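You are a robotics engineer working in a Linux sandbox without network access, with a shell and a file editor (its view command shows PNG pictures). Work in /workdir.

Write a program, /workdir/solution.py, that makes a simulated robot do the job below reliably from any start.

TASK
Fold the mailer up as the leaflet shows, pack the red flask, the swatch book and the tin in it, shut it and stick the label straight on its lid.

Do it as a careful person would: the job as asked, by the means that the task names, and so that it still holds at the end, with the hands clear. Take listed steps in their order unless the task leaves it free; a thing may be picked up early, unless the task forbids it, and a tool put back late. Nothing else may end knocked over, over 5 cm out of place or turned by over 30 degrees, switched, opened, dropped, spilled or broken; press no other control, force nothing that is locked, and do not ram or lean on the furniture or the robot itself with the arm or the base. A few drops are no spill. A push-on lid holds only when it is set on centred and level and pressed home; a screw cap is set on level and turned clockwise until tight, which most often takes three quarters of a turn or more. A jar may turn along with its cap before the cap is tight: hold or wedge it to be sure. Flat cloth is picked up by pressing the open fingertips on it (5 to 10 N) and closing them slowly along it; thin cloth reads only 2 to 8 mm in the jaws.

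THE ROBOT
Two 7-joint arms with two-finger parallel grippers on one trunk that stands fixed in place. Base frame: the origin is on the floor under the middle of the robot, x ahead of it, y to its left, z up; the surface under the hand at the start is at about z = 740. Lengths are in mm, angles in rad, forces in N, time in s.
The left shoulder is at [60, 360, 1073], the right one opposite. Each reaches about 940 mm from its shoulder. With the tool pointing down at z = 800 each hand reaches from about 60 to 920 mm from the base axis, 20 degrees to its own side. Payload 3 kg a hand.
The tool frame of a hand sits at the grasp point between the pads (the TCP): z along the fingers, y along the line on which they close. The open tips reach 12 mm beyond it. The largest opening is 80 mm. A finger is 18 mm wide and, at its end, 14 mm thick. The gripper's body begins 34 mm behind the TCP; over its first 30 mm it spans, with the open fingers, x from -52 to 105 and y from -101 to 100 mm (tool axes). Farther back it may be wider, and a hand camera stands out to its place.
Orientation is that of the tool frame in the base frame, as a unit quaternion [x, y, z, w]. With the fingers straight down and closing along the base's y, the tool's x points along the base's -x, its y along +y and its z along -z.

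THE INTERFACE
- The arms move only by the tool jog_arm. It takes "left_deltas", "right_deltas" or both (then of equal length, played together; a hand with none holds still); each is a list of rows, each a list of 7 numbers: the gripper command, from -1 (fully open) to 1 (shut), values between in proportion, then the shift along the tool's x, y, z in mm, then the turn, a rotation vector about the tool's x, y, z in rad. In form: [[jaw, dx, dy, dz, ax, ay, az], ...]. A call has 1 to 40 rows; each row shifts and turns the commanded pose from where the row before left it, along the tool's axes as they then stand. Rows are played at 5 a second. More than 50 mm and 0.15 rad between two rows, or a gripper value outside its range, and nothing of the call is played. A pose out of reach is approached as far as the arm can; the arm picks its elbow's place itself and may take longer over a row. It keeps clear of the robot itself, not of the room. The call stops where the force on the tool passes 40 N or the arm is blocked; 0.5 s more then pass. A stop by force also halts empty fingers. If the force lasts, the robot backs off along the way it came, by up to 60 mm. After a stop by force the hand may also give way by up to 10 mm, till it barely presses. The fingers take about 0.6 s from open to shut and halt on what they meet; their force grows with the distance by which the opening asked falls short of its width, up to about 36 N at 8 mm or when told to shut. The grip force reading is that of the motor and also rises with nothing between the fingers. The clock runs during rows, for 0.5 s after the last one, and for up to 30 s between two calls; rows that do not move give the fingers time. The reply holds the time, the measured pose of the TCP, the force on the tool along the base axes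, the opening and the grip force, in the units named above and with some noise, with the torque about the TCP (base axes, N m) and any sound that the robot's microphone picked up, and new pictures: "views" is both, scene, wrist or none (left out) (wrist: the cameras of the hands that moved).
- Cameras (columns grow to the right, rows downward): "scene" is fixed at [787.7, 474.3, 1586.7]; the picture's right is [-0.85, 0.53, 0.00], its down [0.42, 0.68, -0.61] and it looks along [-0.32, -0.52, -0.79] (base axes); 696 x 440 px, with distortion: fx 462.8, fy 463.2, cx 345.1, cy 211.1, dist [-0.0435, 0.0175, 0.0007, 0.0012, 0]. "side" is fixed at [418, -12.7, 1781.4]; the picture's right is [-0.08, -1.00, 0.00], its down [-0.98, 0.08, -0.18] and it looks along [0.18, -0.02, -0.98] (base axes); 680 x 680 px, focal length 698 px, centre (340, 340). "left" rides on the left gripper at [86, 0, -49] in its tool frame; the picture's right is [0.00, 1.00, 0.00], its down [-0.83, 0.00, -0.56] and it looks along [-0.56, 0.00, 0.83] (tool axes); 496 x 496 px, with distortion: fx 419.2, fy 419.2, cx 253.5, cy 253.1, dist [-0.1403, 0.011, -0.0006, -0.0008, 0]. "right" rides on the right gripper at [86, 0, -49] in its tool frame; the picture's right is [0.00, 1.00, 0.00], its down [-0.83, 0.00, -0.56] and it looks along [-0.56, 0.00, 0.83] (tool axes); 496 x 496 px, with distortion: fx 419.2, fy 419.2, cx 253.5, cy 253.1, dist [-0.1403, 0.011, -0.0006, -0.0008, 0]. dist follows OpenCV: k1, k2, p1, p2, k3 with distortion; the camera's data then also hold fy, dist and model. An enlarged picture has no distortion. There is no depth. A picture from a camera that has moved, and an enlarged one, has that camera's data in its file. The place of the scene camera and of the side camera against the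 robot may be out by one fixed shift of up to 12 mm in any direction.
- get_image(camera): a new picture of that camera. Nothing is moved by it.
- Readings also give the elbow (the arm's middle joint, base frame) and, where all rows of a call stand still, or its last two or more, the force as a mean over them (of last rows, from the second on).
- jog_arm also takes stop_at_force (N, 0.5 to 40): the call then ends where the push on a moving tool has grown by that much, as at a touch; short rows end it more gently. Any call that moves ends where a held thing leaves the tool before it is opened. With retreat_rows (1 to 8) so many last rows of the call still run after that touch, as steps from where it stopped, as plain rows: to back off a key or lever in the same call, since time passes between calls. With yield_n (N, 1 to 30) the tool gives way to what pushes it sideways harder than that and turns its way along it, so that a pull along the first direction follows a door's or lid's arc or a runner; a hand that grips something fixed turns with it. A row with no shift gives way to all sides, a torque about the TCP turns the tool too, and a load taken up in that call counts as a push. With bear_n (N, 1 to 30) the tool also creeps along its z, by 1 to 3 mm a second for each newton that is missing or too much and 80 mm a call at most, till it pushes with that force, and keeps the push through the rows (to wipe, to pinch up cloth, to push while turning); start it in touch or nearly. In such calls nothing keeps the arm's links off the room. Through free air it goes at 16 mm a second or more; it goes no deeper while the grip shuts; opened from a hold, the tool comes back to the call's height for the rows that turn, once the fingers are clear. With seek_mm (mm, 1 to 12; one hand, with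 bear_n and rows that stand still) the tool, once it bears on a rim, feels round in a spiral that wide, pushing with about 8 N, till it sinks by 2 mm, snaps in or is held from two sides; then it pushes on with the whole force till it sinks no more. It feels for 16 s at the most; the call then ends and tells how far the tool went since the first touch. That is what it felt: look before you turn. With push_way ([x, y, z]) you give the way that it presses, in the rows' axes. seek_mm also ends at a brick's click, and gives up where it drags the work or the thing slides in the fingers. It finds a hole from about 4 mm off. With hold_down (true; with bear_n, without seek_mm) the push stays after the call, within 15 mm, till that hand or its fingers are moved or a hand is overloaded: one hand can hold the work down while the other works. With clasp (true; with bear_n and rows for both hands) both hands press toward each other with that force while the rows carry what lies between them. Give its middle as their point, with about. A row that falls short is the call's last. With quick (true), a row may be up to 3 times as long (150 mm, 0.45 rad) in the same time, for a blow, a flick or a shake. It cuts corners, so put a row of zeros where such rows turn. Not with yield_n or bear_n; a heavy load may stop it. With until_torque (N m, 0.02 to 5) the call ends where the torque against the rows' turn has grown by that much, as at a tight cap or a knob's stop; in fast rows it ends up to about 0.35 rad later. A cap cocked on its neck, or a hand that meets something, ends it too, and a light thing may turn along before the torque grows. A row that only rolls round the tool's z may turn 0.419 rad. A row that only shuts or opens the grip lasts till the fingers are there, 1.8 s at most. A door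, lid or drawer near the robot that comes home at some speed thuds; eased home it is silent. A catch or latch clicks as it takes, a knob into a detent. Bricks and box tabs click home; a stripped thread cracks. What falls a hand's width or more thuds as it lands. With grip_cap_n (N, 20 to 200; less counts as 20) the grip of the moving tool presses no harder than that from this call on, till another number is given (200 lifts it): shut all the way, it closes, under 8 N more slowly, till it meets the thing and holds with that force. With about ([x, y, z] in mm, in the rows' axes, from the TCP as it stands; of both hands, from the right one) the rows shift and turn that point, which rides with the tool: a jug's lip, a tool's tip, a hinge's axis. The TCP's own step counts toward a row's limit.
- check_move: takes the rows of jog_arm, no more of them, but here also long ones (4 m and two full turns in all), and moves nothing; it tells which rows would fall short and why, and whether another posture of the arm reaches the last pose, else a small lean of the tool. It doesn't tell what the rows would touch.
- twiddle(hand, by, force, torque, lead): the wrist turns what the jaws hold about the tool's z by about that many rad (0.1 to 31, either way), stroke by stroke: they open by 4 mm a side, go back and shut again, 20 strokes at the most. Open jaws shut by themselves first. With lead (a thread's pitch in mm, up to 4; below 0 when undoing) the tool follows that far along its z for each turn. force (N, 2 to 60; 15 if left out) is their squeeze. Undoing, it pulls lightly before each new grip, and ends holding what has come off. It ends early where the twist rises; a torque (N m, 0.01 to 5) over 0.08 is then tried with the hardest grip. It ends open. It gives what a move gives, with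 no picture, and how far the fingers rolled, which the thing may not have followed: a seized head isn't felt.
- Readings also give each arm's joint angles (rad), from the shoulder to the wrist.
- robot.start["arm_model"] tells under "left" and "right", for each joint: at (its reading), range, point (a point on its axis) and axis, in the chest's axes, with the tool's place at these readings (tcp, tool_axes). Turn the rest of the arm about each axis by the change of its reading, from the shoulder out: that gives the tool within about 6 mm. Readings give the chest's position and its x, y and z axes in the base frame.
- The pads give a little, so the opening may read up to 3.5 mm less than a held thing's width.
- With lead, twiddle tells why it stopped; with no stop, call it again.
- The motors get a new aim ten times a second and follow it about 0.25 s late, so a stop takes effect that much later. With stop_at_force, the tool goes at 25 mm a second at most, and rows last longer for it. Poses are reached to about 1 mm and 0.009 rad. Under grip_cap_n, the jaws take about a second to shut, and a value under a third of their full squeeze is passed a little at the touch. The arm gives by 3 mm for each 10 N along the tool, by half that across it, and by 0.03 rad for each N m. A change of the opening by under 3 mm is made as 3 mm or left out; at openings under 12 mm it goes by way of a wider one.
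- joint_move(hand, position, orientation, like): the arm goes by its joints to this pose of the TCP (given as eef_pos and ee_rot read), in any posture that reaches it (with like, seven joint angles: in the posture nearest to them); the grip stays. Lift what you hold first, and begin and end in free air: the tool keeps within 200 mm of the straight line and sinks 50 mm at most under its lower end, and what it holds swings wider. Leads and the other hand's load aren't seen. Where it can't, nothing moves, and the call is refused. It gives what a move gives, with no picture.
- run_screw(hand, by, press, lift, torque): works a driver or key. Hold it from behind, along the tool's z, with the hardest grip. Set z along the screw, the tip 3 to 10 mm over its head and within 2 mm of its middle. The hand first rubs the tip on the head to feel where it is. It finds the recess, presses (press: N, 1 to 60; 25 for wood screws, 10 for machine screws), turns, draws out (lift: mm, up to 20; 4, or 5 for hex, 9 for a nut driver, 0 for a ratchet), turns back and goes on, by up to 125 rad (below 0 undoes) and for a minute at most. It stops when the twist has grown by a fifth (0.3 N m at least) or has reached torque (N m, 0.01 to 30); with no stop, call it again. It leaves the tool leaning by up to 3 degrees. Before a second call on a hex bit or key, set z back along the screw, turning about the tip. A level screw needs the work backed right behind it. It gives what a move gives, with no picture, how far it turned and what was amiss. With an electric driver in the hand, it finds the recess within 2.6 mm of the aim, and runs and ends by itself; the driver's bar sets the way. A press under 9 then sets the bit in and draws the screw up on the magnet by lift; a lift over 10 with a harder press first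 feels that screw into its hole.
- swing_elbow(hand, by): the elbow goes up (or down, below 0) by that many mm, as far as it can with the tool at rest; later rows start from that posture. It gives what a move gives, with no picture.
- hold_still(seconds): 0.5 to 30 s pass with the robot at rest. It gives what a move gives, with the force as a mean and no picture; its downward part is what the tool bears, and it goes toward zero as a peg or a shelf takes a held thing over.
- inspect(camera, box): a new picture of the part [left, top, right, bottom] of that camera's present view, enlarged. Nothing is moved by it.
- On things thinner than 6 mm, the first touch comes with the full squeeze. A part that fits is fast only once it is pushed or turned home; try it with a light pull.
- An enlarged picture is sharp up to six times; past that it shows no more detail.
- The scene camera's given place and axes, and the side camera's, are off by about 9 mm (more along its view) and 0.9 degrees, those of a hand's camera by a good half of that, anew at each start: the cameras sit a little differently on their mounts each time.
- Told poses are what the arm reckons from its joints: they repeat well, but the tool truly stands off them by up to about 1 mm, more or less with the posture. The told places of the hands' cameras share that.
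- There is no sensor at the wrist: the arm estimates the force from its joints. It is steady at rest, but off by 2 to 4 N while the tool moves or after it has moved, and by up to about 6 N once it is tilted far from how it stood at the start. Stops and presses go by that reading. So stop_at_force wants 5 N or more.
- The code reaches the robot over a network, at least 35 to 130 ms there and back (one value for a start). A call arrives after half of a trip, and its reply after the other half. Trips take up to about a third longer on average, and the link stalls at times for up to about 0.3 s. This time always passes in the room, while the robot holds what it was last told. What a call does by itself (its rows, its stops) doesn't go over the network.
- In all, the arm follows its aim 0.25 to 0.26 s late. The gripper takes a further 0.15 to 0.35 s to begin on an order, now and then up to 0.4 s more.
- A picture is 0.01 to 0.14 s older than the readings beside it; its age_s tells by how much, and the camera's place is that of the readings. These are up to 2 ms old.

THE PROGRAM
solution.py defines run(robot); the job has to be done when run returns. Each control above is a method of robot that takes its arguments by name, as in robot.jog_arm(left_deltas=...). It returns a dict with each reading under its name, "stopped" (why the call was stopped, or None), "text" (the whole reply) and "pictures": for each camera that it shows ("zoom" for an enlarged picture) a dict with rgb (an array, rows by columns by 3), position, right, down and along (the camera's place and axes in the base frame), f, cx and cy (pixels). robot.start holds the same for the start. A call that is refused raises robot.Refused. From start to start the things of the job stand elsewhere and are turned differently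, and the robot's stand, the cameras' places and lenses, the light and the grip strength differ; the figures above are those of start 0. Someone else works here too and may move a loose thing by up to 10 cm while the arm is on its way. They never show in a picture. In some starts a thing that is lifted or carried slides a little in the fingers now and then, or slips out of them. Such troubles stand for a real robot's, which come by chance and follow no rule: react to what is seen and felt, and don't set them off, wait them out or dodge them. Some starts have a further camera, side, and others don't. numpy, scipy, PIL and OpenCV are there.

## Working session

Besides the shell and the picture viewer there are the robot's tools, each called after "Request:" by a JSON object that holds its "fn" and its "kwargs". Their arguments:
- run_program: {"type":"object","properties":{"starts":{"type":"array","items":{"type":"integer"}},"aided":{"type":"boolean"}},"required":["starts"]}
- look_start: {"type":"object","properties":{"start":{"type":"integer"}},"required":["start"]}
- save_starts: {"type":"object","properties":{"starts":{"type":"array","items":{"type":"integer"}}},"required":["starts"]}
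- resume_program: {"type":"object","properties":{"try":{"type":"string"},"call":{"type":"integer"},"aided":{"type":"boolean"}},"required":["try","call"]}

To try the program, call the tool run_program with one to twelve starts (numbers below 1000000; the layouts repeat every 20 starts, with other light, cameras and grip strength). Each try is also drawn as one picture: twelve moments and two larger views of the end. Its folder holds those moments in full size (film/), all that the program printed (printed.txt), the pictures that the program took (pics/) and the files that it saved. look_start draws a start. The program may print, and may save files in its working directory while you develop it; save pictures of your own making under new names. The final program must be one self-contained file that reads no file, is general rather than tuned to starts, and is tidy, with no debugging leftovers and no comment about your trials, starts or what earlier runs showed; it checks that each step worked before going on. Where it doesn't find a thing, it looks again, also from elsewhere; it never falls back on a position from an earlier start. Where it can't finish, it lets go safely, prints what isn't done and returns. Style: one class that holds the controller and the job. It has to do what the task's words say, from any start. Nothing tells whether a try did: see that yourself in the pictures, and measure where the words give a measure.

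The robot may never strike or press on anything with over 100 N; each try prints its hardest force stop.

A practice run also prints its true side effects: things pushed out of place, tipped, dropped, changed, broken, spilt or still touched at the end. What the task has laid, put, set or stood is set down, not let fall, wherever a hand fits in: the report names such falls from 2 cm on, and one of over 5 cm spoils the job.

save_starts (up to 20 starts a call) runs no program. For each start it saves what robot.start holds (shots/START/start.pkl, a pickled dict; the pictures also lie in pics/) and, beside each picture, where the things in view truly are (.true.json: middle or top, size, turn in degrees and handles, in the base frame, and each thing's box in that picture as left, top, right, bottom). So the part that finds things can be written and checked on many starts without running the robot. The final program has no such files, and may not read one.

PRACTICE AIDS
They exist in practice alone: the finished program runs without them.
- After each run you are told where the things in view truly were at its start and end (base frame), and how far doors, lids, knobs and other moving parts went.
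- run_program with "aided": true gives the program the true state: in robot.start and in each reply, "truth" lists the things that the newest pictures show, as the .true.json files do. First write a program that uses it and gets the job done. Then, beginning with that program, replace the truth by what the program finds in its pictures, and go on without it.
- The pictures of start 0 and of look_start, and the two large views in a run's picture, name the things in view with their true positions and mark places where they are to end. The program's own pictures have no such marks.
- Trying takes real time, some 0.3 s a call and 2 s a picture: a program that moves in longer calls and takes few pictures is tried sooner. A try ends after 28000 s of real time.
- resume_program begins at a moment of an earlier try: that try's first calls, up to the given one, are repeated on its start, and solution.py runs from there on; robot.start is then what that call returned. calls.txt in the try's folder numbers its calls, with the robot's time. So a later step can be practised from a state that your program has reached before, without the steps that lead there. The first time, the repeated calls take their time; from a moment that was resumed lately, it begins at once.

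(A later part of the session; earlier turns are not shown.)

```bash
cd /workdir; cat src/50_motion.py
```

```text
class MailerJob:
    """The controller of both arms and the job itself."""

    tries = 4                                            # how often a step is tried

    def __init__(self, robot):
        self.robot = robot
        self.state = dict(robot.start)
        self.aim = {h: self.measured(h) for h in HANDS}
        self.jaws = {h: self.state[h + "_opening"] for h in HANDS}
        self.arms = {h: self.build_arm(h) for h in HANDS}
        self.mount = {h: np.zeros(6) for h in HANDS}     # how each camera sits off its told place
        self.place = np.zeros(3)                         # x, y and yaw of the mailer
        self.angles = dict.fromkeys(CREASES, 0.0)
        self.tint = {}                                   # the table's colour in each camera
        self.things = {}                                 # x, y and yaw of what lies on the table
        self.slant = None                                # of the right hand's grip, while it has the label
        self.last_hand, self.holder = "left", None       # the hand that moved last, and that holds the mailer
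        self.clicked, self.troubled = False, False
        self.edge, self.room = None, None                # the table's front edge and its free room

    # ------------------------------------------------------------------ a model of the arms

    def measured(self, hand):
        return pose(self.state[hand + "_eef_pos"],
                    Rotation.from_quat(self.state[hand + "_ee_rot"]).as_matrix())

    def posture(self, hand):
        """The arm's joint angles, as a list of one posture."""
        return np.array([self.state[hand + "_joint angles"]], float)

    def build_arm(self, hand):
        """The joints of an arm, and balls that fill its links."""
        model, chest = self.robot.start["arm_model"][hand], vec(*self.state["chest position"])
        points, axes = np.array(model["point"]) + chest, np.array(model["axis"], float)
        axes /= np.linalg.norm(axes, axis=1)[:, None]
        twists, ranges = np.zeros((7, 1, 4, 4)), np.array(model["range"], float)
        twists[:, 0, :3, :3], twists[:, 0, :3, 3] = np.cross(np.eye(3), axes[:, None]), np.cross(points, axes)
        ranges[3, 0] = STRETCHED
        tool = pose(np.array(model["tcp"]) + chest, spin(rotvec(np.array(model["tool_axes"]).T)))
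        inward, forward, up = SIDE[hand] * axes[5], SIDE[hand] * axes[4], -tool[:3, 2]
        wrist, flange = points[4], points[6]
        rods = [(2, points[0], points[2], 62),
                (3, points[3] - 45 * axes[3], points[3] + 45 * axes[3], 60),
                (4, wrist - 384 * forward, wrist - 230 * forward, 56),
                (4, wrist - 220 * forward + 30 * inward, wrist + 80 * inward, 50),
                (5, wrist, flange + 107 * up, 50), (5, flange + 112 * up, flange + 20 * up, 46)]
        rods += [(6, apply(tool, a), apply(tool, b), radius) for a, b, radius in HAND_RODS]
        balls = np.array([(link, *middle, radius) for link, a, b, radius in rods for middle in
                          np.linspace(a, b, int(np.linalg.norm(b - a) / 25) + 2)])
        return {"rest": np.array(model["at"]), "ranges": ranges, "points": points, "axes": axes, "twists": twists,
                "tool": tool, "links": balls[:, 0].astype(int), "middles": balls[:, 1:4], "radii": balls[:, 4]}

    def links(self, hand, postures):
        """For each posture: how far each link is moved from where the arm's model has it."""
        angles, twists = (postures - self.arms[hand]["rest"]).T[..., None, None], self.arms[hand]["twists"]
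        steps = np.eye(4) + np.sin(angles) * twists + (1 - np.cos(angles)) * (twists @ twists)
        return np.stack(list(itertools.accumulate(steps, np.matmul)), axis=1)

    def balls(self, hand, postures):
        """For each posture: the middles of the balls that fill the arm."""
        frames = self.links(hand, postures)[:, self.arms[hand]["links"], :3]
        return np.einsum("knij,nj->kni", frames[..., :3], self.arms[hand]["middles"]) + frames[..., 3]

    def follow(self, hand, goal, postures):
        """The postures after the least move that takes the tool to a nearby pose, and which get there."""
        arm = self.arms[hand]
        for _ in range(12):
            frames = self.links(hand, postures)
            tools = frames[:, -1] @ arm["tool"]
            errors = np.hstack([(goal[:3, 3] - tools[:, :3, 3]) / 300,
                                rotvec(goal[:3, :3] @ tools[:, :3, :3].swapaxes(1, 2))])
            there = np.abs(errors).max(axis=1) < 0.01
            if there.all():
                break
            axes, points = (np.einsum("knij,nj->kni", frames[..., :3, :3], arm[k]) for k in ("axes", "points"))
            slopes = np.dstack([np.cross(axes, tools[:, None, :3, 3] - frames[..., :3, 3] - points) / 300, axes])
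            steps = slopes @ np.linalg.solve(slopes.swapaxes(1, 2) @ slopes + 1e-4 * np.eye(6), errors[..., None])
            postures = postures + steps[..., 0] * 0.2 / np.abs(steps).max(axis=1).clip(0.2)
        return postures, there

    def leeway(self, hand, postures):
        """For each posture: how far the joints are from their ends and the links from what is below; 1 is ample."""
        arm, links = self.arms[hand], self.arms[hand]["links"] < 6
        spare = np.minimum(postures - arm["ranges"][:, 0], arm["ranges"][:, 1] - postures).min(axis=1)
        x, y, z = np.moveaxis(self.balls(hand, postures)[:, links] - (0, 0, TABLE), 2, 0)
        if "label" in self.things:
            z = np.minimum(z, np.hypot(z - footprint("label")[-1], gaps_to("label", self.things["label"], x, y)))
        return np.minimum((spare - 0.03) / 0.32, ((z - arm["radii"][links]).min(axis=1) - 8) / 30)

    def arm_gap(self, hand, postures, others):
        """For each posture and each of the other arm: how far they are apart; hands may come nearer."""
        mine, theirs = self.balls(hand, postures), self.balls(OTHER[hand], others)
        radii = self.arms[hand]["radii"] - 18 * (self.arms[hand]["links"] > 4)
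        gaps = cdist(mine.reshape(-1, 3), theirs.reshape(-1, 3)).reshape(*mine.shape[:2], *theirs.shape[:2])
        return (gaps - radii[:, None, None] - radii).min(axis=(1, 3))

    def postures_for(self, hand, tool):
        """Postures that reach a pose, with the elbow in many places."""
        postures, low = np.array(ramp(ELBOWS, (7, 7, 7))), self.arms[hand]["ranges"][6, 0]
        for goal in self.route(hand, self.parked(hand), tool)[1::2] + [tool]:
            postures, _ = self.follow(hand, goal, postures)
        postures[:, 6] = low + (postures[:, 6] - low) % (2 * np.pi)
        return postures

    def rehearse(self, hand, path, others):
        """Postures over the start of a path and at its end, and their strain beside each of the other arm's."""
        def strain(share):
            return np.where(share > 0, 200 * (1 - share).clip(0) ** 2, np.inf)

        path = [only_pose(step) for step in path]
        top = over(path[0])
        starts = postures = self.postures_for(hand, top)
        leeway, gap = np.ones(len(starts)), np.full((len(starts), len(others)), np.inf)
        for goal in [top, between(top, path[0], 0.35), between(top, path[0], 0.7), *path]:
            postures, there = self.follow(hand, goal, postures)
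            leeway = np.minimum(leeway, there * self.leeway(hand, postures))
            starts, postures, gap, leeway = (values[leeway > 0] for values in (starts, postures, gap, leeway))
            if not len(starts):
                break
            gap = np.minimum(gap, self.arm_gap(hand, postures, others))
        return starts, postures, strain(leeway)[:, None] + strain((gap - 10) / 50)

    def plan(self, hand, path, then=(), frame=np.eye(4)):
        """The least strain of a path, and the postures to begin it in, the best first.

        then lists paths that the other hand takes while this one stays at the end of its own.
        """
        starts, ends, strains = self.rehearse(hand, posed(frame, path), self.posture(OTHER[hand]))
        strains = strains[:, 0] + 2 * np.abs(starts - self.posture(hand)).max(axis=1) + 3 * np.abs(starts[:, 2])
        for later in then:
            if np.isfinite(strains).any():
                strains += self.rehearse(OTHER[hand], posed(frame, later), ends)[2].min(axis=0, initial=np.inf)
        return strains.min(initial=np.inf), starts[np.argsort(strains)[:np.isfinite(strains).sum()]]

    def choose(self, options, failure):
        """The best choice among options (cost, works, choice), a work being what plan takes.

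        After trouble, the next best get a chance.
        """
        best, choice = np.inf, None
        for cost, works, option in sorted(options, key=lambda option: option[0]):
            cost += self.troubled * np.random.uniform(0, 40)
            for done, work in enumerate(works):
                cost += self.plan(*work)[0] if cost + 6 * (len(works) - done) < best else np.inf
            if cost < best:
                best, choice = cost, option
        if choice is None:
            raise RuntimeError(failure)
        return choice

    # ------------------------------------------------------------------ moving

    def call(self, control, **arguments):
        reply = getattr(self.robot, control)(**arguments)
        self.state.update(reply)
        self.clicked |= any("heard" in line and "click" in line for line in reply.get("text", "").splitlines())
        return reply

    def cut(self, hand, path, mm, rad):
        """Cuts a path into steps (pose, opening) that are mm and rad apart at the most."""
        steps = [(self.aim[hand], self.jaws[hand])]
        for goal in path:
            start, before = steps[-1]
            goal, opening = goal if isinstance(goal, tuple) else (goal, before)
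            count = int(max(np.divide(apart(start, goal), (mm, rad))) - 1e-6) + 1
            steps += [(between(start, goal, part), before + part * (opening - before))
                      for part in np.arange(1, count + 1) / count]
        return steps[1:]

    def rows(self, hand, steps):
        rows, start = [], self.aim[hand]
        for goal, opening in steps:
            step, start = np.linalg.inv(start) @ goal, goal
            rows.append([float(v) for v in (np.clip(1 - opening / 40, -1, 1), *step[:3, 3], *rotvec(step[:3, :3]))])
        return rows

    def move(self, hand, path=None, opening=None, frame=np.eye(4), mm=40, rad=0.14, wait=0, loaded=False):
        """Moves a hand to a step or along a path of them; the jaws go to opening as it sets off.

        It goes on past a few poses that are out of reach and, unless the hand is loaded, where card
        slides out of the fingers.  Any other stop raises RuntimeError.
        """
        path = [self.aim[hand]] if path is None else posed(frame, path)
        self.jaws[hand], self.last_hand = self.jaws[hand] if opening is None else opening, hand
        steps, other, hitches = self.cut(hand, path, mm, rad), OTHER[hand], 0
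        steps += steps[-1:] * wait
        while steps:
            reply = self.call("jog_arm", **{hand + "_deltas": self.rows(hand, steps[:40])})
            stopped, row = reply["stopped"], re.search(r"(?:stopped in|the arm can:) row (\d+)", reply["text"])
            done = min(int(row[1]) if row else 40, len(steps))
            (self.aim[hand], self.jaws[hand]), steps = steps[done - 1], steps[done - bool(stopped):]
            if not (stopped or row):
                continue
            self.aim[hand], hitches = self.measured(hand), hitches + 1
            if stopped:
                held, self.aim[other] = self.aim[other], self.measured(other)
                if loaded or "left the tool" not in stopped:
                    raise RuntimeError(stopped)
                if self.distance(other, held) > 2:
                    self.move(other, held, mm=2)
            if hitches > 4:
                raise RuntimeError("a path is out of reach")
            steps = self.cut(hand, steps, mm + 0.01, rad + 0.001)
        if self.distance(hand, path[-1]) > 20:
            self.aim[hand] = self.measured(hand)
            raise RuntimeError("a pose is out of reach")

    def distance(self, hand, step):
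        return apart(self.measured(hand), only_pose(step))[0]

    def work(self, hand, path, opening=None, **options):
        """Like move, with the poses in the mailer's frame."""
        self.move(hand, path, opening, on_table(*self.place), **options)

    def grip(self, hand, opening):
        """Opens or shuts the jaws; returns how far apart they end."""
        self.move(hand, opening=opening, wait=4)
        return self.state[hand + "_opening"]

    def dwell(self, seconds):
        """Keeps a crease bent, so that it springs back less."""
        self.call("hold_still", seconds=seconds)

    def route(self, hand, start, goal):
        """A way from pose to pose that turns the wrist the way its last joint allows."""
        def tilt_and_yaw(frame):
            fingers = frame[:3, 2]
            axis = np.cross((0, 0, -1), fingers)
            tilt = axis / (np.linalg.norm(axis) + 1e-9) * np.arccos(np.clip(-fingers[2], -1, 1))
            stop = heading(frame[:3, 3] - self.arms[hand]["points"][0]) + 45 * SIDE[hand]
            return np.r_[frame[:3, 3], tilt, stop + (heading(spin(-tilt) @ frame[:3, 0]) - stop) % 360]

        a, b = tilt_and_yaw(start), tilt_and_yaw(goal)
        count = int(np.linalg.norm((b - a) / vec(120, 120, 120, 0.4, 0.4, 0.4, 24))) + 1
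        return [pose(k[:3], spin(k[3:6]) @ upright(k[6])) for k in np.linspace(a, b, count + 1)[1:]]

    def rise(self, hand):
        """Raises a hand to the travel height; where the arm is too cramped for that, with the hand set upright."""
        tool = self.aim[hand]
        for goal, slack in ((tool, 1), (pose(tool[:3, 3], upright(heading(tool[:3, 0]))), 40)):
            if self.aim[hand][2, 3] < TRAVEL_HEIGHT - slack:
                with contextlib.suppress(RuntimeError):
                    self.move(hand, over(goal), mm=48)
        if self.aim[hand][2, 3] < TRAVEL_HEIGHT - 40:
            raise RuntimeError("the hand can't be raised")

    def travel(self, hand, path, opening=None, then=(), frame=np.eye(4)):
        """Goes up, across in the posture that suits a path best, and down to that path's first step."""
        postures, first = self.plan(hand, path, then, frame)[1], posed(frame, path)[0]
        postures = postures if len(postures) else self.plan(hand, [first])[1]
        first, opening = first if isinstance(first, tuple) else (first, opening)
        top = over(first)
        self.rise(hand)
        for like in postures[:6:2]:
            with contextlib.suppress(self.robot.Refused):
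                reply = self.call("joint_move", hand=hand, position=top[:3, 3].tolist(), like=like.tolist(),
                                  orientation=Rotation.from_matrix(top[:3, :3]).as_quat().tolist())
                self.aim[hand], self.last_hand = top, hand
                if reply["stopped"]:
                    self.aim = {h: self.measured(h) for h in HANDS}
                    raise RuntimeError(reply["stopped"])
                break
        else:
            self.move(hand, self.route(hand, self.aim[hand], top), mm=48)
        if first[2, 3] < TRAVEL_HEIGHT or opening not in (None, self.jaws[hand]):
            self.move(hand, first, opening, mm=48)

    def go(self, hand, path, opening=None, then=()):
        """Like travel, with the poses in the mailer's frame."""
        self.travel(hand, path, opening, then, on_table(*self.place))

    def feel(self, hand, start, way, distances):
        """How far a hand goes from a pose along a way, both in the mailer's frame, until it is held back.

        It stops at each of the distances; where nothing holds it back, the answer is infinite.
        """
        direction, lags = turn("z", self.place[2]) @ way, []
        for distance in distances:
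            self.work(hand, pose(distance * vec(*way)) @ start, mm=3, wait=1)
            lags.append((self.aim[hand] - self.measured(hand))[:3, 3] @ direction)
            if lags[-1] - lags[0] > 1.9:
                return distance - (lags[-1] - lags[0])
        return np.inf

    def park(self, *hands):
        for hand in sorted(hands, key=lambda hand: hand != self.last_hand):
            if self.distance(hand, self.parked(hand)) > 20:
                self.travel(hand, self.parked(hand))

    @staticmethod
    def parked(hand):
        return pose((480, -500 * SIDE[hand], TABLE + 290), upright(180))

    def withdraw(self):
        """Lets go and brings both hands clear, the one that moved last first."""
        hands, self.holder = (self.last_hand, OTHER[self.last_hand]), None
        for hand in hands:
            if self.measured(hand)[2, 3] < TRAVEL_HEIGHT - 60:
                with contextlib.suppress(RuntimeError):
                    if self.state[hand + "_opening"] > 1.5:
                        self.grip(hand, min(80, self.state[hand + "_opening"] + 14))
                with contextlib.suppress(RuntimeError):
                    self.move(hand, self.aim[hand] @ pose((0, 0, -30)), mm=5)
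        for hand in hands * 3:
            try:
                self.park(hand)
            except RuntimeError:
                away = (self.measured(hand) - self.measured(OTHER[hand]))[:3, 3] * (1, 1, 0)
                with contextlib.suppress(RuntimeError):
                    self.move(hand, pose(40 * away / (np.linalg.norm(away) + 1)) @ self.aim[hand], mm=10)
```

```bash
cd /workdir; cat src/60_see.py src/65_things.py src/70_plan.py
```

```text
    # ------------------------------------------------------------------ seeing the mailer

    def snap(self, hand):
        """A picture from a hand, undistorted and balanced so that the table is grey."""
        shot = self.call("get_image", camera=hand)["pictures"][hand]
        focal = shot["f"]
        lens = np.array([[focal, 0, shot["cx"]], [0, shot.get("fy", focal), shot["cy"]], [0, 0, 1]])
        plain = np.array([[focal, 0, CANVAS / 2], [0, focal, CANVAS / 2], [0, 0, 1]])
        maps = cv2.initUndistortRectifyMap(lens, np.array(shot.get("dist", np.zeros(5)), float), None,
                                           plain, (CANVAS, CANVAS), cv2.CV_32FC1)
        raw = shot["rgb"].astype(np.float32)
        if hand not in self.tint:
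            light = raw[raw[..., 1] >= np.median(raw[..., 1])] + 1
            self.tint[hand] = np.median(light / light[:, 1:2], axis=0)
        raw /= self.tint[hand] * np.percentile(raw[..., 1], 80)
        rgb = cv2.remap(raw, *maps, cv2.INTER_LINEAR, borderMode=cv2.BORDER_REPLICATE)
        red, green, blue = cv2.split(rgb)
        axes = np.column_stack([shot[k] for k in ("right", "down", "along")])
        view = {"hand": hand, "rgb": rgb, "focal": focal, "told": pose(shot["position"], spin(rotvec(axes))),
                "card": (red - blue) / (red + blue + 0.1) / CARD_HUE}
        hidden = 1 - cv2.remap(np.ones(raw.shape[:2], np.uint8), *maps, cv2.INTER_NEAREST)
        self.hide_robot(view, hidden)
        view["hidden"] = cv2.dilate(hidden, np.ones((7, 7), np.uint8))
        view["card"][cv2.blur(red - 1.9 * green, (3, 3)) > 0.05] = 0
        return view

    def camera(self, view, mount=None):
        mount = self.mount[view["hand"]] if mount is None else mount
        return view["told"] @ pose(mount[:3], spin(np.radians(mount[3:]))), view["focal"]

    def hide_robot(self, view, mask):
        """Marks the parts of a picture that show the fingers or the other arm."""
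        camera, other = self.camera(view), OTHER[view["hand"]]
        for hand in HANDS:
            gap = self.state[hand + "_opening"] / 2
            for sign in (-1, 1):
                finger = [(x, sign * (gap + y), z) for x in (-12, 12)
                          for y, z in ((-2, 14), (17, 14), (-2, -40), (30, -40))]
                corners = apply(self.measured(hand), finger)
                if np.all((corners - camera[0][:3, 3]) @ camera[0][:3, 2] > 15):
                    fill_hull(mask, project(camera, corners))
        middles, radii = self.balls(other, self.posture(other))[0], self.arms[other]["radii"]
        depths = (middles - camera[0][:3, 3]) @ camera[0][:3, 2]
        for pixel, depth, radius in zip(project(camera, middles), depths, radii):
            if depth > radius:
                cv2.circle(mask, tuple(int(v) for v in pixel), int(1.15 * camera[1] * radius / depth), 1, -1)

    def overlap(self, views, place, angles):
        """How well the mailer, so placed and folded, covers what is card and nothing else."""
        total = 0.0
        for view in views:
            if "votes" not in view:
                votes = (np.clip(view["card"], 0.25, 0.75) - 0.5) * 4 * (1 - view["hidden"])
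                view["votes"] = cv2.resize(votes, None, fx=0.5, fy=0.5, interpolation=cv2.INTER_AREA)
            total += float((view["votes"] * silhouette(self.camera(view), place, angles, 0.5)).sum())
        return total

    def match_edges(self, view, camera, place, angles, reach):
        """Points on the mailer's outline, their normals, and how far out along them the card ends."""
        pixels = project(camera, placed(EDGES, place, angles))
        way = project(camera, placed(EDGES, place, angles, 1)) - pixels
        normals = way[:, ::-1] * (1, -1) / (np.linalg.norm(way, axis=1, keepdims=True) + 1e-9)
        probes = pixels[:, None] + normals[:, None] * vec(-3.5, -2, -0.7, 0.7, 2, 3.5)[:, None]
        inside = pick_pixels(silhouette(camera, place, angles, 3), 3 * probes + 1, how=cv2.INTER_NEAREST)
        flip = (inside == (0, 0, 0, 1, 1, 1)).all(axis=1)
        normals[flip] *= -1
        usable = flip | (inside == (1, 1, 1, 0, 0, 0)).all(axis=1)
        usable &= (np.linalg.norm(way, axis=1) > 0.3) & (pick_pixels(view["hidden"], probes, 1).max(axis=1) == 0)
        index = np.flatnonzero(usable)
        if not len(index):
            return index, normals[index], pixels[index], np.zeros(0)
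        steps = np.arange(-reach - 2, reach + 2.1, 0.5)
        lines = pixels[index, None] + normals[index, None] * steps[:, None]
        card = pick_pixels(view["card"], lines) - 0.5
        ends = (card[:, 4:-5] > 0) & (card[:, 5:-4] <= 0) & (card[:, :-9] > 0.15) & (card[:, 9:] < -0.1)
        ends &= pick_pixels(view["hidden"], lines, 1)[:, 9:] == 0
        found = steps[4:-5] + 0.5 * card[:, 4:-5] / np.maximum(card[:, 4:-5] - card[:, 5:-4], 1e-6)
        found = np.where(ends, found, 999)
        return index, normals[index], pixels[index], found[np.arange(len(index)), np.abs(found).argmin(axis=1)]

    def fit(self, views, slack, reaches=(12, 8, 5, 3, 3), calibrate=False):
        """Fits the mailer's outline to the pictures; returns the share of it that was found.

        slack tells how far each crease may be off.  To calibrate fits the cameras' mounts too.
        """
        def unpack(x):
            return x[:3], dict(zip(CREASES, x[3:-12])), dict(zip(HANDS, x[-12:].reshape(2, 6)))

        def residuals(x):
            place, angles, mounts = unpack(x)
            return np.concatenate([
                ((project(self.camera(v, mounts[v["hand"]]), placed(EDGES[index], place, angles))
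                  - pixels) * normals).sum(axis=1) - found
                for v, (index, normals, pixels, found) in zip(views, matches)])

        prior = np.r_[self.place, list(self.angles.values()), self.mount["left"], self.mount["right"]]
        spread = np.r_[20, 20, 8, [slack.get(c, 0) for c in CREASES], calibrate * np.tile([4, 4, 4, .4, .4, .4], 2)]
        free, x = np.flatnonzero(spread), prior.copy()
        for reach in reaches:
            place, angles, mounts = unpack(x)
            matches = [self.match_edges(v, self.camera(v, mounts[v["hand"]]), place, angles, reach) for v in views]
            error = residuals(x)
            slopes = np.column_stack([(residuals(x + 0.05 * np.eye(len(x))[k]) - error) / 0.05 for k in free])
            step = np.zeros(len(free))
            for _ in range(5):
                weights = (np.abs(error) < 99) / (1 + ((error + slopes @ step) / (0.25 * reach)) ** 2) / 3
                step = -np.linalg.solve((slopes.T * weights) @ slopes + np.diag(spread[free] ** -2.0),
                                        (slopes.T * weights) @ error + (x - prior)[free] / spread[free] ** 2)
            x[free] += step
        self.place, self.angles, self.mount = unpack(x)
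        return np.sum(np.abs(error + slopes @ step) < 1.5) / max(len(error), 60)

    def find_blank(self, views):
        """Searches the whole table for the flat blank; returns how much of it was seen."""
        step, middle, half = 6, on_table(500, 0, 0), (600, 780)
        votes = sum(seen_from_above((np.clip(v["card"], 0.25, 0.75) - 0.5) * 4 * (1 - v["hidden"]),
                                    self.camera(v), middle, *half, step) for v in views).clip(-1, 1)
        best = (-1, None)
        for yaw in range(0, 360, 6):
            shape = np.zeros((101, 101), np.uint8)
            corners = placed(CORNERS, (0, 0, yaw), dict.fromkeys(CREASES, 0))[:, 1::-1] / step + 50
            for panel in range(len(PANELS)):
                fill_hull(shape, corners[CORNERS[:, 0] == panel])
            pattern = 1.5 * shape - 0.5 * cv2.dilate(shape, np.ones((7, 7), np.uint8))
            scores = cv2.matchTemplate(votes.astype(np.float32), pattern.astype(np.float32), cv2.TM_CCORR)
            _, score, _, (column, row) = cv2.minMaxLoc(scores / np.abs(pattern).sum())
            if score > best[0]:
                best = (score, vec(500 - half[0] + (row + 50) * step, (column + 50) * step - half[1], wrap(yaw)))
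        self.place = best[1]
        return best[0]

    def search(self, views, scan):
        """The place, and the angles of the creases to scan, with which the mailer covers the card best."""
        place, angles = self.place.copy(), dict(self.angles)
        best = self.overlap(views, place, angles)
        for size in (32, 16, 8, 4, 2):
            moves = [(sign * size * move, {}) for move in np.diag([1, 1, 0.4]) for sign in (-1, 1)]
            moves += [(0, {crease: angle}) for crease, choices in scan.items() for angle in choices]
            for _ in range(6):
                before = best
                for shift, change in moves:
                    score = self.overlap(views, place + shift, {**angles, **change})
                    if score > best + 6:
                        best, place, angles = score, place + shift, {**angles, **change}
                if best == before:
                    break
        return place, angles

    def outlooks(self, hand, target, slant, distance, turns):
        """Yields a picture from each of these directions that the hand can take up."""
        for offset in turns:
            goal = viewpoint(target, 180 + SIDE[hand] * offset, slant, distance)
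            if self.plan(hand, [goal])[0] < 100 and goal[0, 3] > LOOK_LIMIT:
                self.travel(hand, goal)
                yield self.snap(hand)

    def look(self, *hands, scan=None):
        """Finds anew where the mailer lies and how it is folded; scan lists angles to try for creases."""
        scan, views = scan or {}, []
        points = placed(CORNERS, self.place, self.angles)
        target = (points.min(axis=0) + points.max(axis=0)) / 2 * (1, 1, 0.7) + (0, 0, 0.3 * TABLE)
        sources = itertools.cycle([self.outlooks(h, target, 30, 440, (65, 125, 95, 30)) for h in hands])
        for _ in range(4 * len(hands)):
            views += itertools.islice(next(sources), 1)
            if len(views) < 2:
                continue
            before = self.place, self.angles
            self.place, self.angles = self.search(views[-2:], scan)
            slack = {c: 12 if c in scan else 1.5 + 0.03 * abs(a) for c, a in self.angles.items()}
            if self.fit(views[-2:], slack, (8, 5, 3, 3)) > 0.5:
                return
            self.place, self.angles = before
        raise RuntimeError("the mailer isn't seen as expected")

    def approach(self, hand, path, opening=None, then=()):
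        """Like go, and makes sure that the mailer is still there."""
        self.go(hand, path, opening, then)
        views, before = [self.snap(hand)], self.place
        place, _ = self.search(views, {})
        gain = self.overlap(views, place, self.angles) - self.overlap(views, before, self.angles)
        if gain > 1500 and np.linalg.norm((place - before) * (1, 1, 2)) > 10:
            self.look(hand)
            if np.linalg.norm((self.place - before) * (1, 1, 2)) > 15:
                raise RuntimeError("the mailer was moved")
            self.go(hand, path, opening, then)

    # ------------------------------------------------------------------ seeing the other things

    def spot(self, name, view, around, half, lift=0):
        """Looks for a thing within half of a point; returns its likeness and its x, y and yaw."""
        colour, height, _ = LOOKS[name]
        image = colour(view["rgb"])
        plain = float(np.median(image))
        image[view["hidden"] > 0] = plain
        place, yaws = vec(*around[:2], 0), np.arange(0, 180 if name == "swatch book" else 360, 8)
        for reach, step in ((half, 3), ((5, 5), 0.5)):
            patch = seen_from_above(cv2.GaussianBlur(image, (0, 0), step / 3), self.camera(view),
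                                    raised(on_table(*place[:2], 0), height + lift),
                                    *(np.add(reach, 68) // step * step), step, plain)
            likeness, offset, yaw = best_match(name, patch, [0] if name == "tin" else yaws, step)
            place, yaws = vec(*(place[:2] + offset), yaw), yaw + np.arange(-5, 5.1, 0.5)
        return likeness, place

    def find_things(self, views, names):
        """Searches the whole table for these things; returns the names of those it didn't find."""
        missed = []
        for name in names:
            likeness, place = max((self.spot(name, v, (520, -200 * SIDE[v["hand"]]), (360, 450)) for v in views),
                                  key=lambda match: match[0])
            if likeness > LIKE:
                self.things[name] = place
            else:
                missed.append(name)
        return missed

    def map_table(self, views):
        """Finds the table's front edge, and the room around all that is neither table nor of the job."""
        free = self.cells(self.place, BLANK, 14)
        for view in views:
            red, green, blue = cv2.split(cv2.GaussianBlur(view["rgb"], (0, 0), 1.5))
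            slope = np.hypot(*np.gradient(np.log(green + 0.1)))
            plain = (slope < 0.016) & (np.abs(red - blue) < 0.15 * green) & (green > 0.4) & (view["hidden"] == 0)
            labels, _ = ndimage.label(ndimage.binary_opening(plain, iterations=2))
            sizes = np.bincount(labels.ravel()) * (np.arange(labels.max() + 1) > 0)
            table = ndimage.binary_dilation((sizes > 0.2 * sizes.max())[labels], iterations=3)
            free |= seen_from_above(table.astype(np.uint8), self.camera(view), MAP_FRAME, *MAP_HALF, CELL) > 0
        self.edge = MAP[np.argmax(free.mean(axis=1) > 0.45), 0, 0]
        for name, place in self.things.items():
            free |= self.cells(place, [footprint(name)], 50 if name == "label" else 25)
        free |= (MAP[..., 0] < self.edge + 15)
        labels, _ = ndimage.label(~free)
        free |= (np.bincount(labels.ravel()) < 40)[labels]
        self.room = ndimage.distance_transform_edt(free) * CELL

    @staticmethod
    def cells(place, zone, margin):
        """The cells of the map that lie in a zone of rectangles, or within margin of it."""
        x, y, _ = np.moveaxis(apply(np.linalg.inv(on_table(*place)), MAP), 2, 0)
        return np.any([(x > x0 - margin) & (x < x1 + margin) & (y > y0 - margin) & (y < y1 + margin)
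                       for x0, x1, y0, y1, _ in zone], axis=0)

    def overview(self, shift=0):
        """A picture from each hand, from high over its half of the table."""
        for hand in (self.last_hand, OTHER[self.last_hand]):
            self.travel(hand, viewpoint((490 + shift, -260 * SIDE[hand], TABLE), 180, 15, 620))
        return [self.snap(hand) for hand in HANDS]

    def locate(self, names, views=None):
        """Finds these things on the table, from elsewhere too where it has to."""
        for shift in (0, 150, 70):
            names = self.find_things(views or self.overview(shift), names)
            views = None
            if not names:
                return
        raise RuntimeError("not found: " + ", ".join(names))

    def survey(self):
        """Finds the blank, uses it to calibrate the hands' cameras, and maps the table."""
        views = self.overview()
        if self.find_blank(views) < 0.6 and self.find_blank(views := self.overview(120)) < 0.6:
            raise RuntimeError("the mailer isn't found")
        middle, close = apply(on_table(*self.place), (0, 70, 0)), []
        self.park("right")
        for hand in HANDS:
            close += itertools.islice(self.outlooks(hand, middle, 15, 440, (100, -35, 60, 0)), 2)
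            self.park(hand)
        self.mount = {hand: np.zeros(6) for hand in HANDS}
        self.fit(views + close, {}, (16, 12, 8, 5, 3, 3), calibrate=True)
        if min(self.fit([view], {}, (3,)) for view in close) < 0.5 or self.fit(close, {}, (3, 3)) < 0.65:
            raise RuntimeError("the pictures of the mailer don't agree")
        self.locate(LOOKS, views)
        self.map_table(views + close)

    # ------------------------------------------------------------------ planning

    def card_discs(self, every=5):
        """Discs along the edges of the mailer as it is folded now, in its own frame."""
        points = placed(EDGES[EDGES[:, 3] == 0][::every], (0, 0, 0), self.angles) - (0, 0, TABLE)
        return np.column_stack([points, np.full(len(points), 4)])

    def overlaps(self, spots):
        """For each set of discs: how deep they reach into each thing and into all that is fixed."""
        x, y, height, radius = np.moveaxis(spots, -1, 0)
        rows, columns = (np.clip(np.rint((v - MAP[0, 0, k]) / CELL), 0, MAP.shape[k] - 1).astype(int)
                         for k, v in enumerate((x, y)))
        depths = {"fixed": np.where(height < 280, radius - self.room[rows, columns], -99).max(axis=-1)}
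        for name, place in self.things.items():
            depths[name] = np.where(height < footprint(name)[-1], radius - gaps_to(name, place, x, y), -99).max(axis=-1)
        return depths

    def crowding(self, spots, item_cost=120, but=None):
        """What it costs to take up each set of discs: little for items, which can be put aside."""
        return sum(item_cost * (depth > -4) if name in ITEMS else 3 * (depth + 12).clip(0) ** 2
                   for name, depth in self.overlaps(spots).items() if name != but)

    def overhang(self, places, points, margin):
        """What it costs that these points of the mailer come near the table's front edge."""
        x = shifted(np.array([(*point, 0, 0) for point in points]), places)[..., 0].min(axis=1)
        return 3 * (self.edge + margin - x).clip(0) ** 2

    def best_places(self, zone, ideal, spread):
        """Pairs of a cost and a place, turned by up to spread, for work in a zone."""
        yaws = ideal[2] + spread * np.linspace(-1, 1, 7)
        places = np.vstack([grid(np.arange(380, 681, 12), np.arange(-160, 261, 12), yaws), self.place])
        places[-1, 2] = ideal[2] + np.clip(wrap(self.place[2] - ideal[2]), -spread, spread)
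        way = np.linalg.norm((places - self.place)[:, :2], axis=1) + 2 * np.abs(wrap(places[:, 2] - self.place[2]))
        costs = (self.crowding(shifted(np.vstack([zone, self.card_discs(8)]), places))
                 + self.overhang(places, grid((-93, 93), (-57, 57)), 25)
                 + 0.002 * (((places - ideal) * (1, 0.7, 5)) ** 2).sum(axis=1) + 0.2 * way + 20 * (way > 4))
        return unlike(costs, places, 40)

    def places_for_back(self, hand):
        return self.best_places(discs(BACK_ZONE), vec(470, -50 * SIDE[hand], -90 - 42 * SIDE[hand]), 33)

    def plan_back(self):
        """The lifting hand and the place of the mailer for raising the back wall."""
        options = []
        for hand in HANDS:
            hold, lift = back_paths(SIDE[hand])
            options += [(cost, [(OTHER[hand], hold, [lift], on_table(*place))], (hand, place))
                        for cost, place in self.places_for_back(hand)]
        return self.choose(options, "there is no place for raising the back wall")

    def place_for(self, zone, works):
        """Where the mailer has to lie, with its lid away from the robot, for works in a zone."""
        return self.choose([(cost, [(*work, on_table(*place)) for work in works], place)
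                            for cost, place in self.best_places(zone, WORK_PLACE, 21)],
                           "there is no place for the work")

    def way_to(self, goal):
        """Places along which the mailer gets to the goal, by way of one bend at the most."""
        goal = np.r_[goal[:2], self.place[2] + wrap(goal[2] - self.place[2])]
        spots = np.vstack([self.card_discs(8), discs(CARRY_ZONE)[::2]])
        bends = np.array([self.place + part * (goal - self.place) for part in (0.5, 0.15, 0.85)])
        bends = (bends[:, None] + grid((0, -60, 60), (0, -60, 60, 120), (0, -30, 30))).reshape(-1, 3)
        ways = np.array([ramp([self.place, bend, goal], (10, 10)) for bend in bends])
        costs = self.crowding(shifted(spots, ways), 0) + self.overhang(ways, [(0, 0)], 50)
        lengths = np.linalg.norm(np.diff(ways, axis=1) * (1, 1, 3), axis=2).sum(axis=1)
        swept = self.crowding(shifted(spots, ways).reshape(len(ways), -1, 4))
        return ways[(costs.reshape(len(ways), -1).mean(axis=1) + swept + 0.3 * lengths).argmin()]

    def make_room(self, spots):
        """Puts aside the items that lie under these discs."""
        spots = spots.reshape(-1, 4)
        for _ in range(5):
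            blocking = [name for name, depth in self.overlaps(spots).items() if name in ITEMS and depth > -3]
            if not blocking:
                return
            self.attempt(self.put_aside, max(blocking, key=lambda name: self.things[name][1]), spots)
        raise RuntimeError("there is no room on the table")
```

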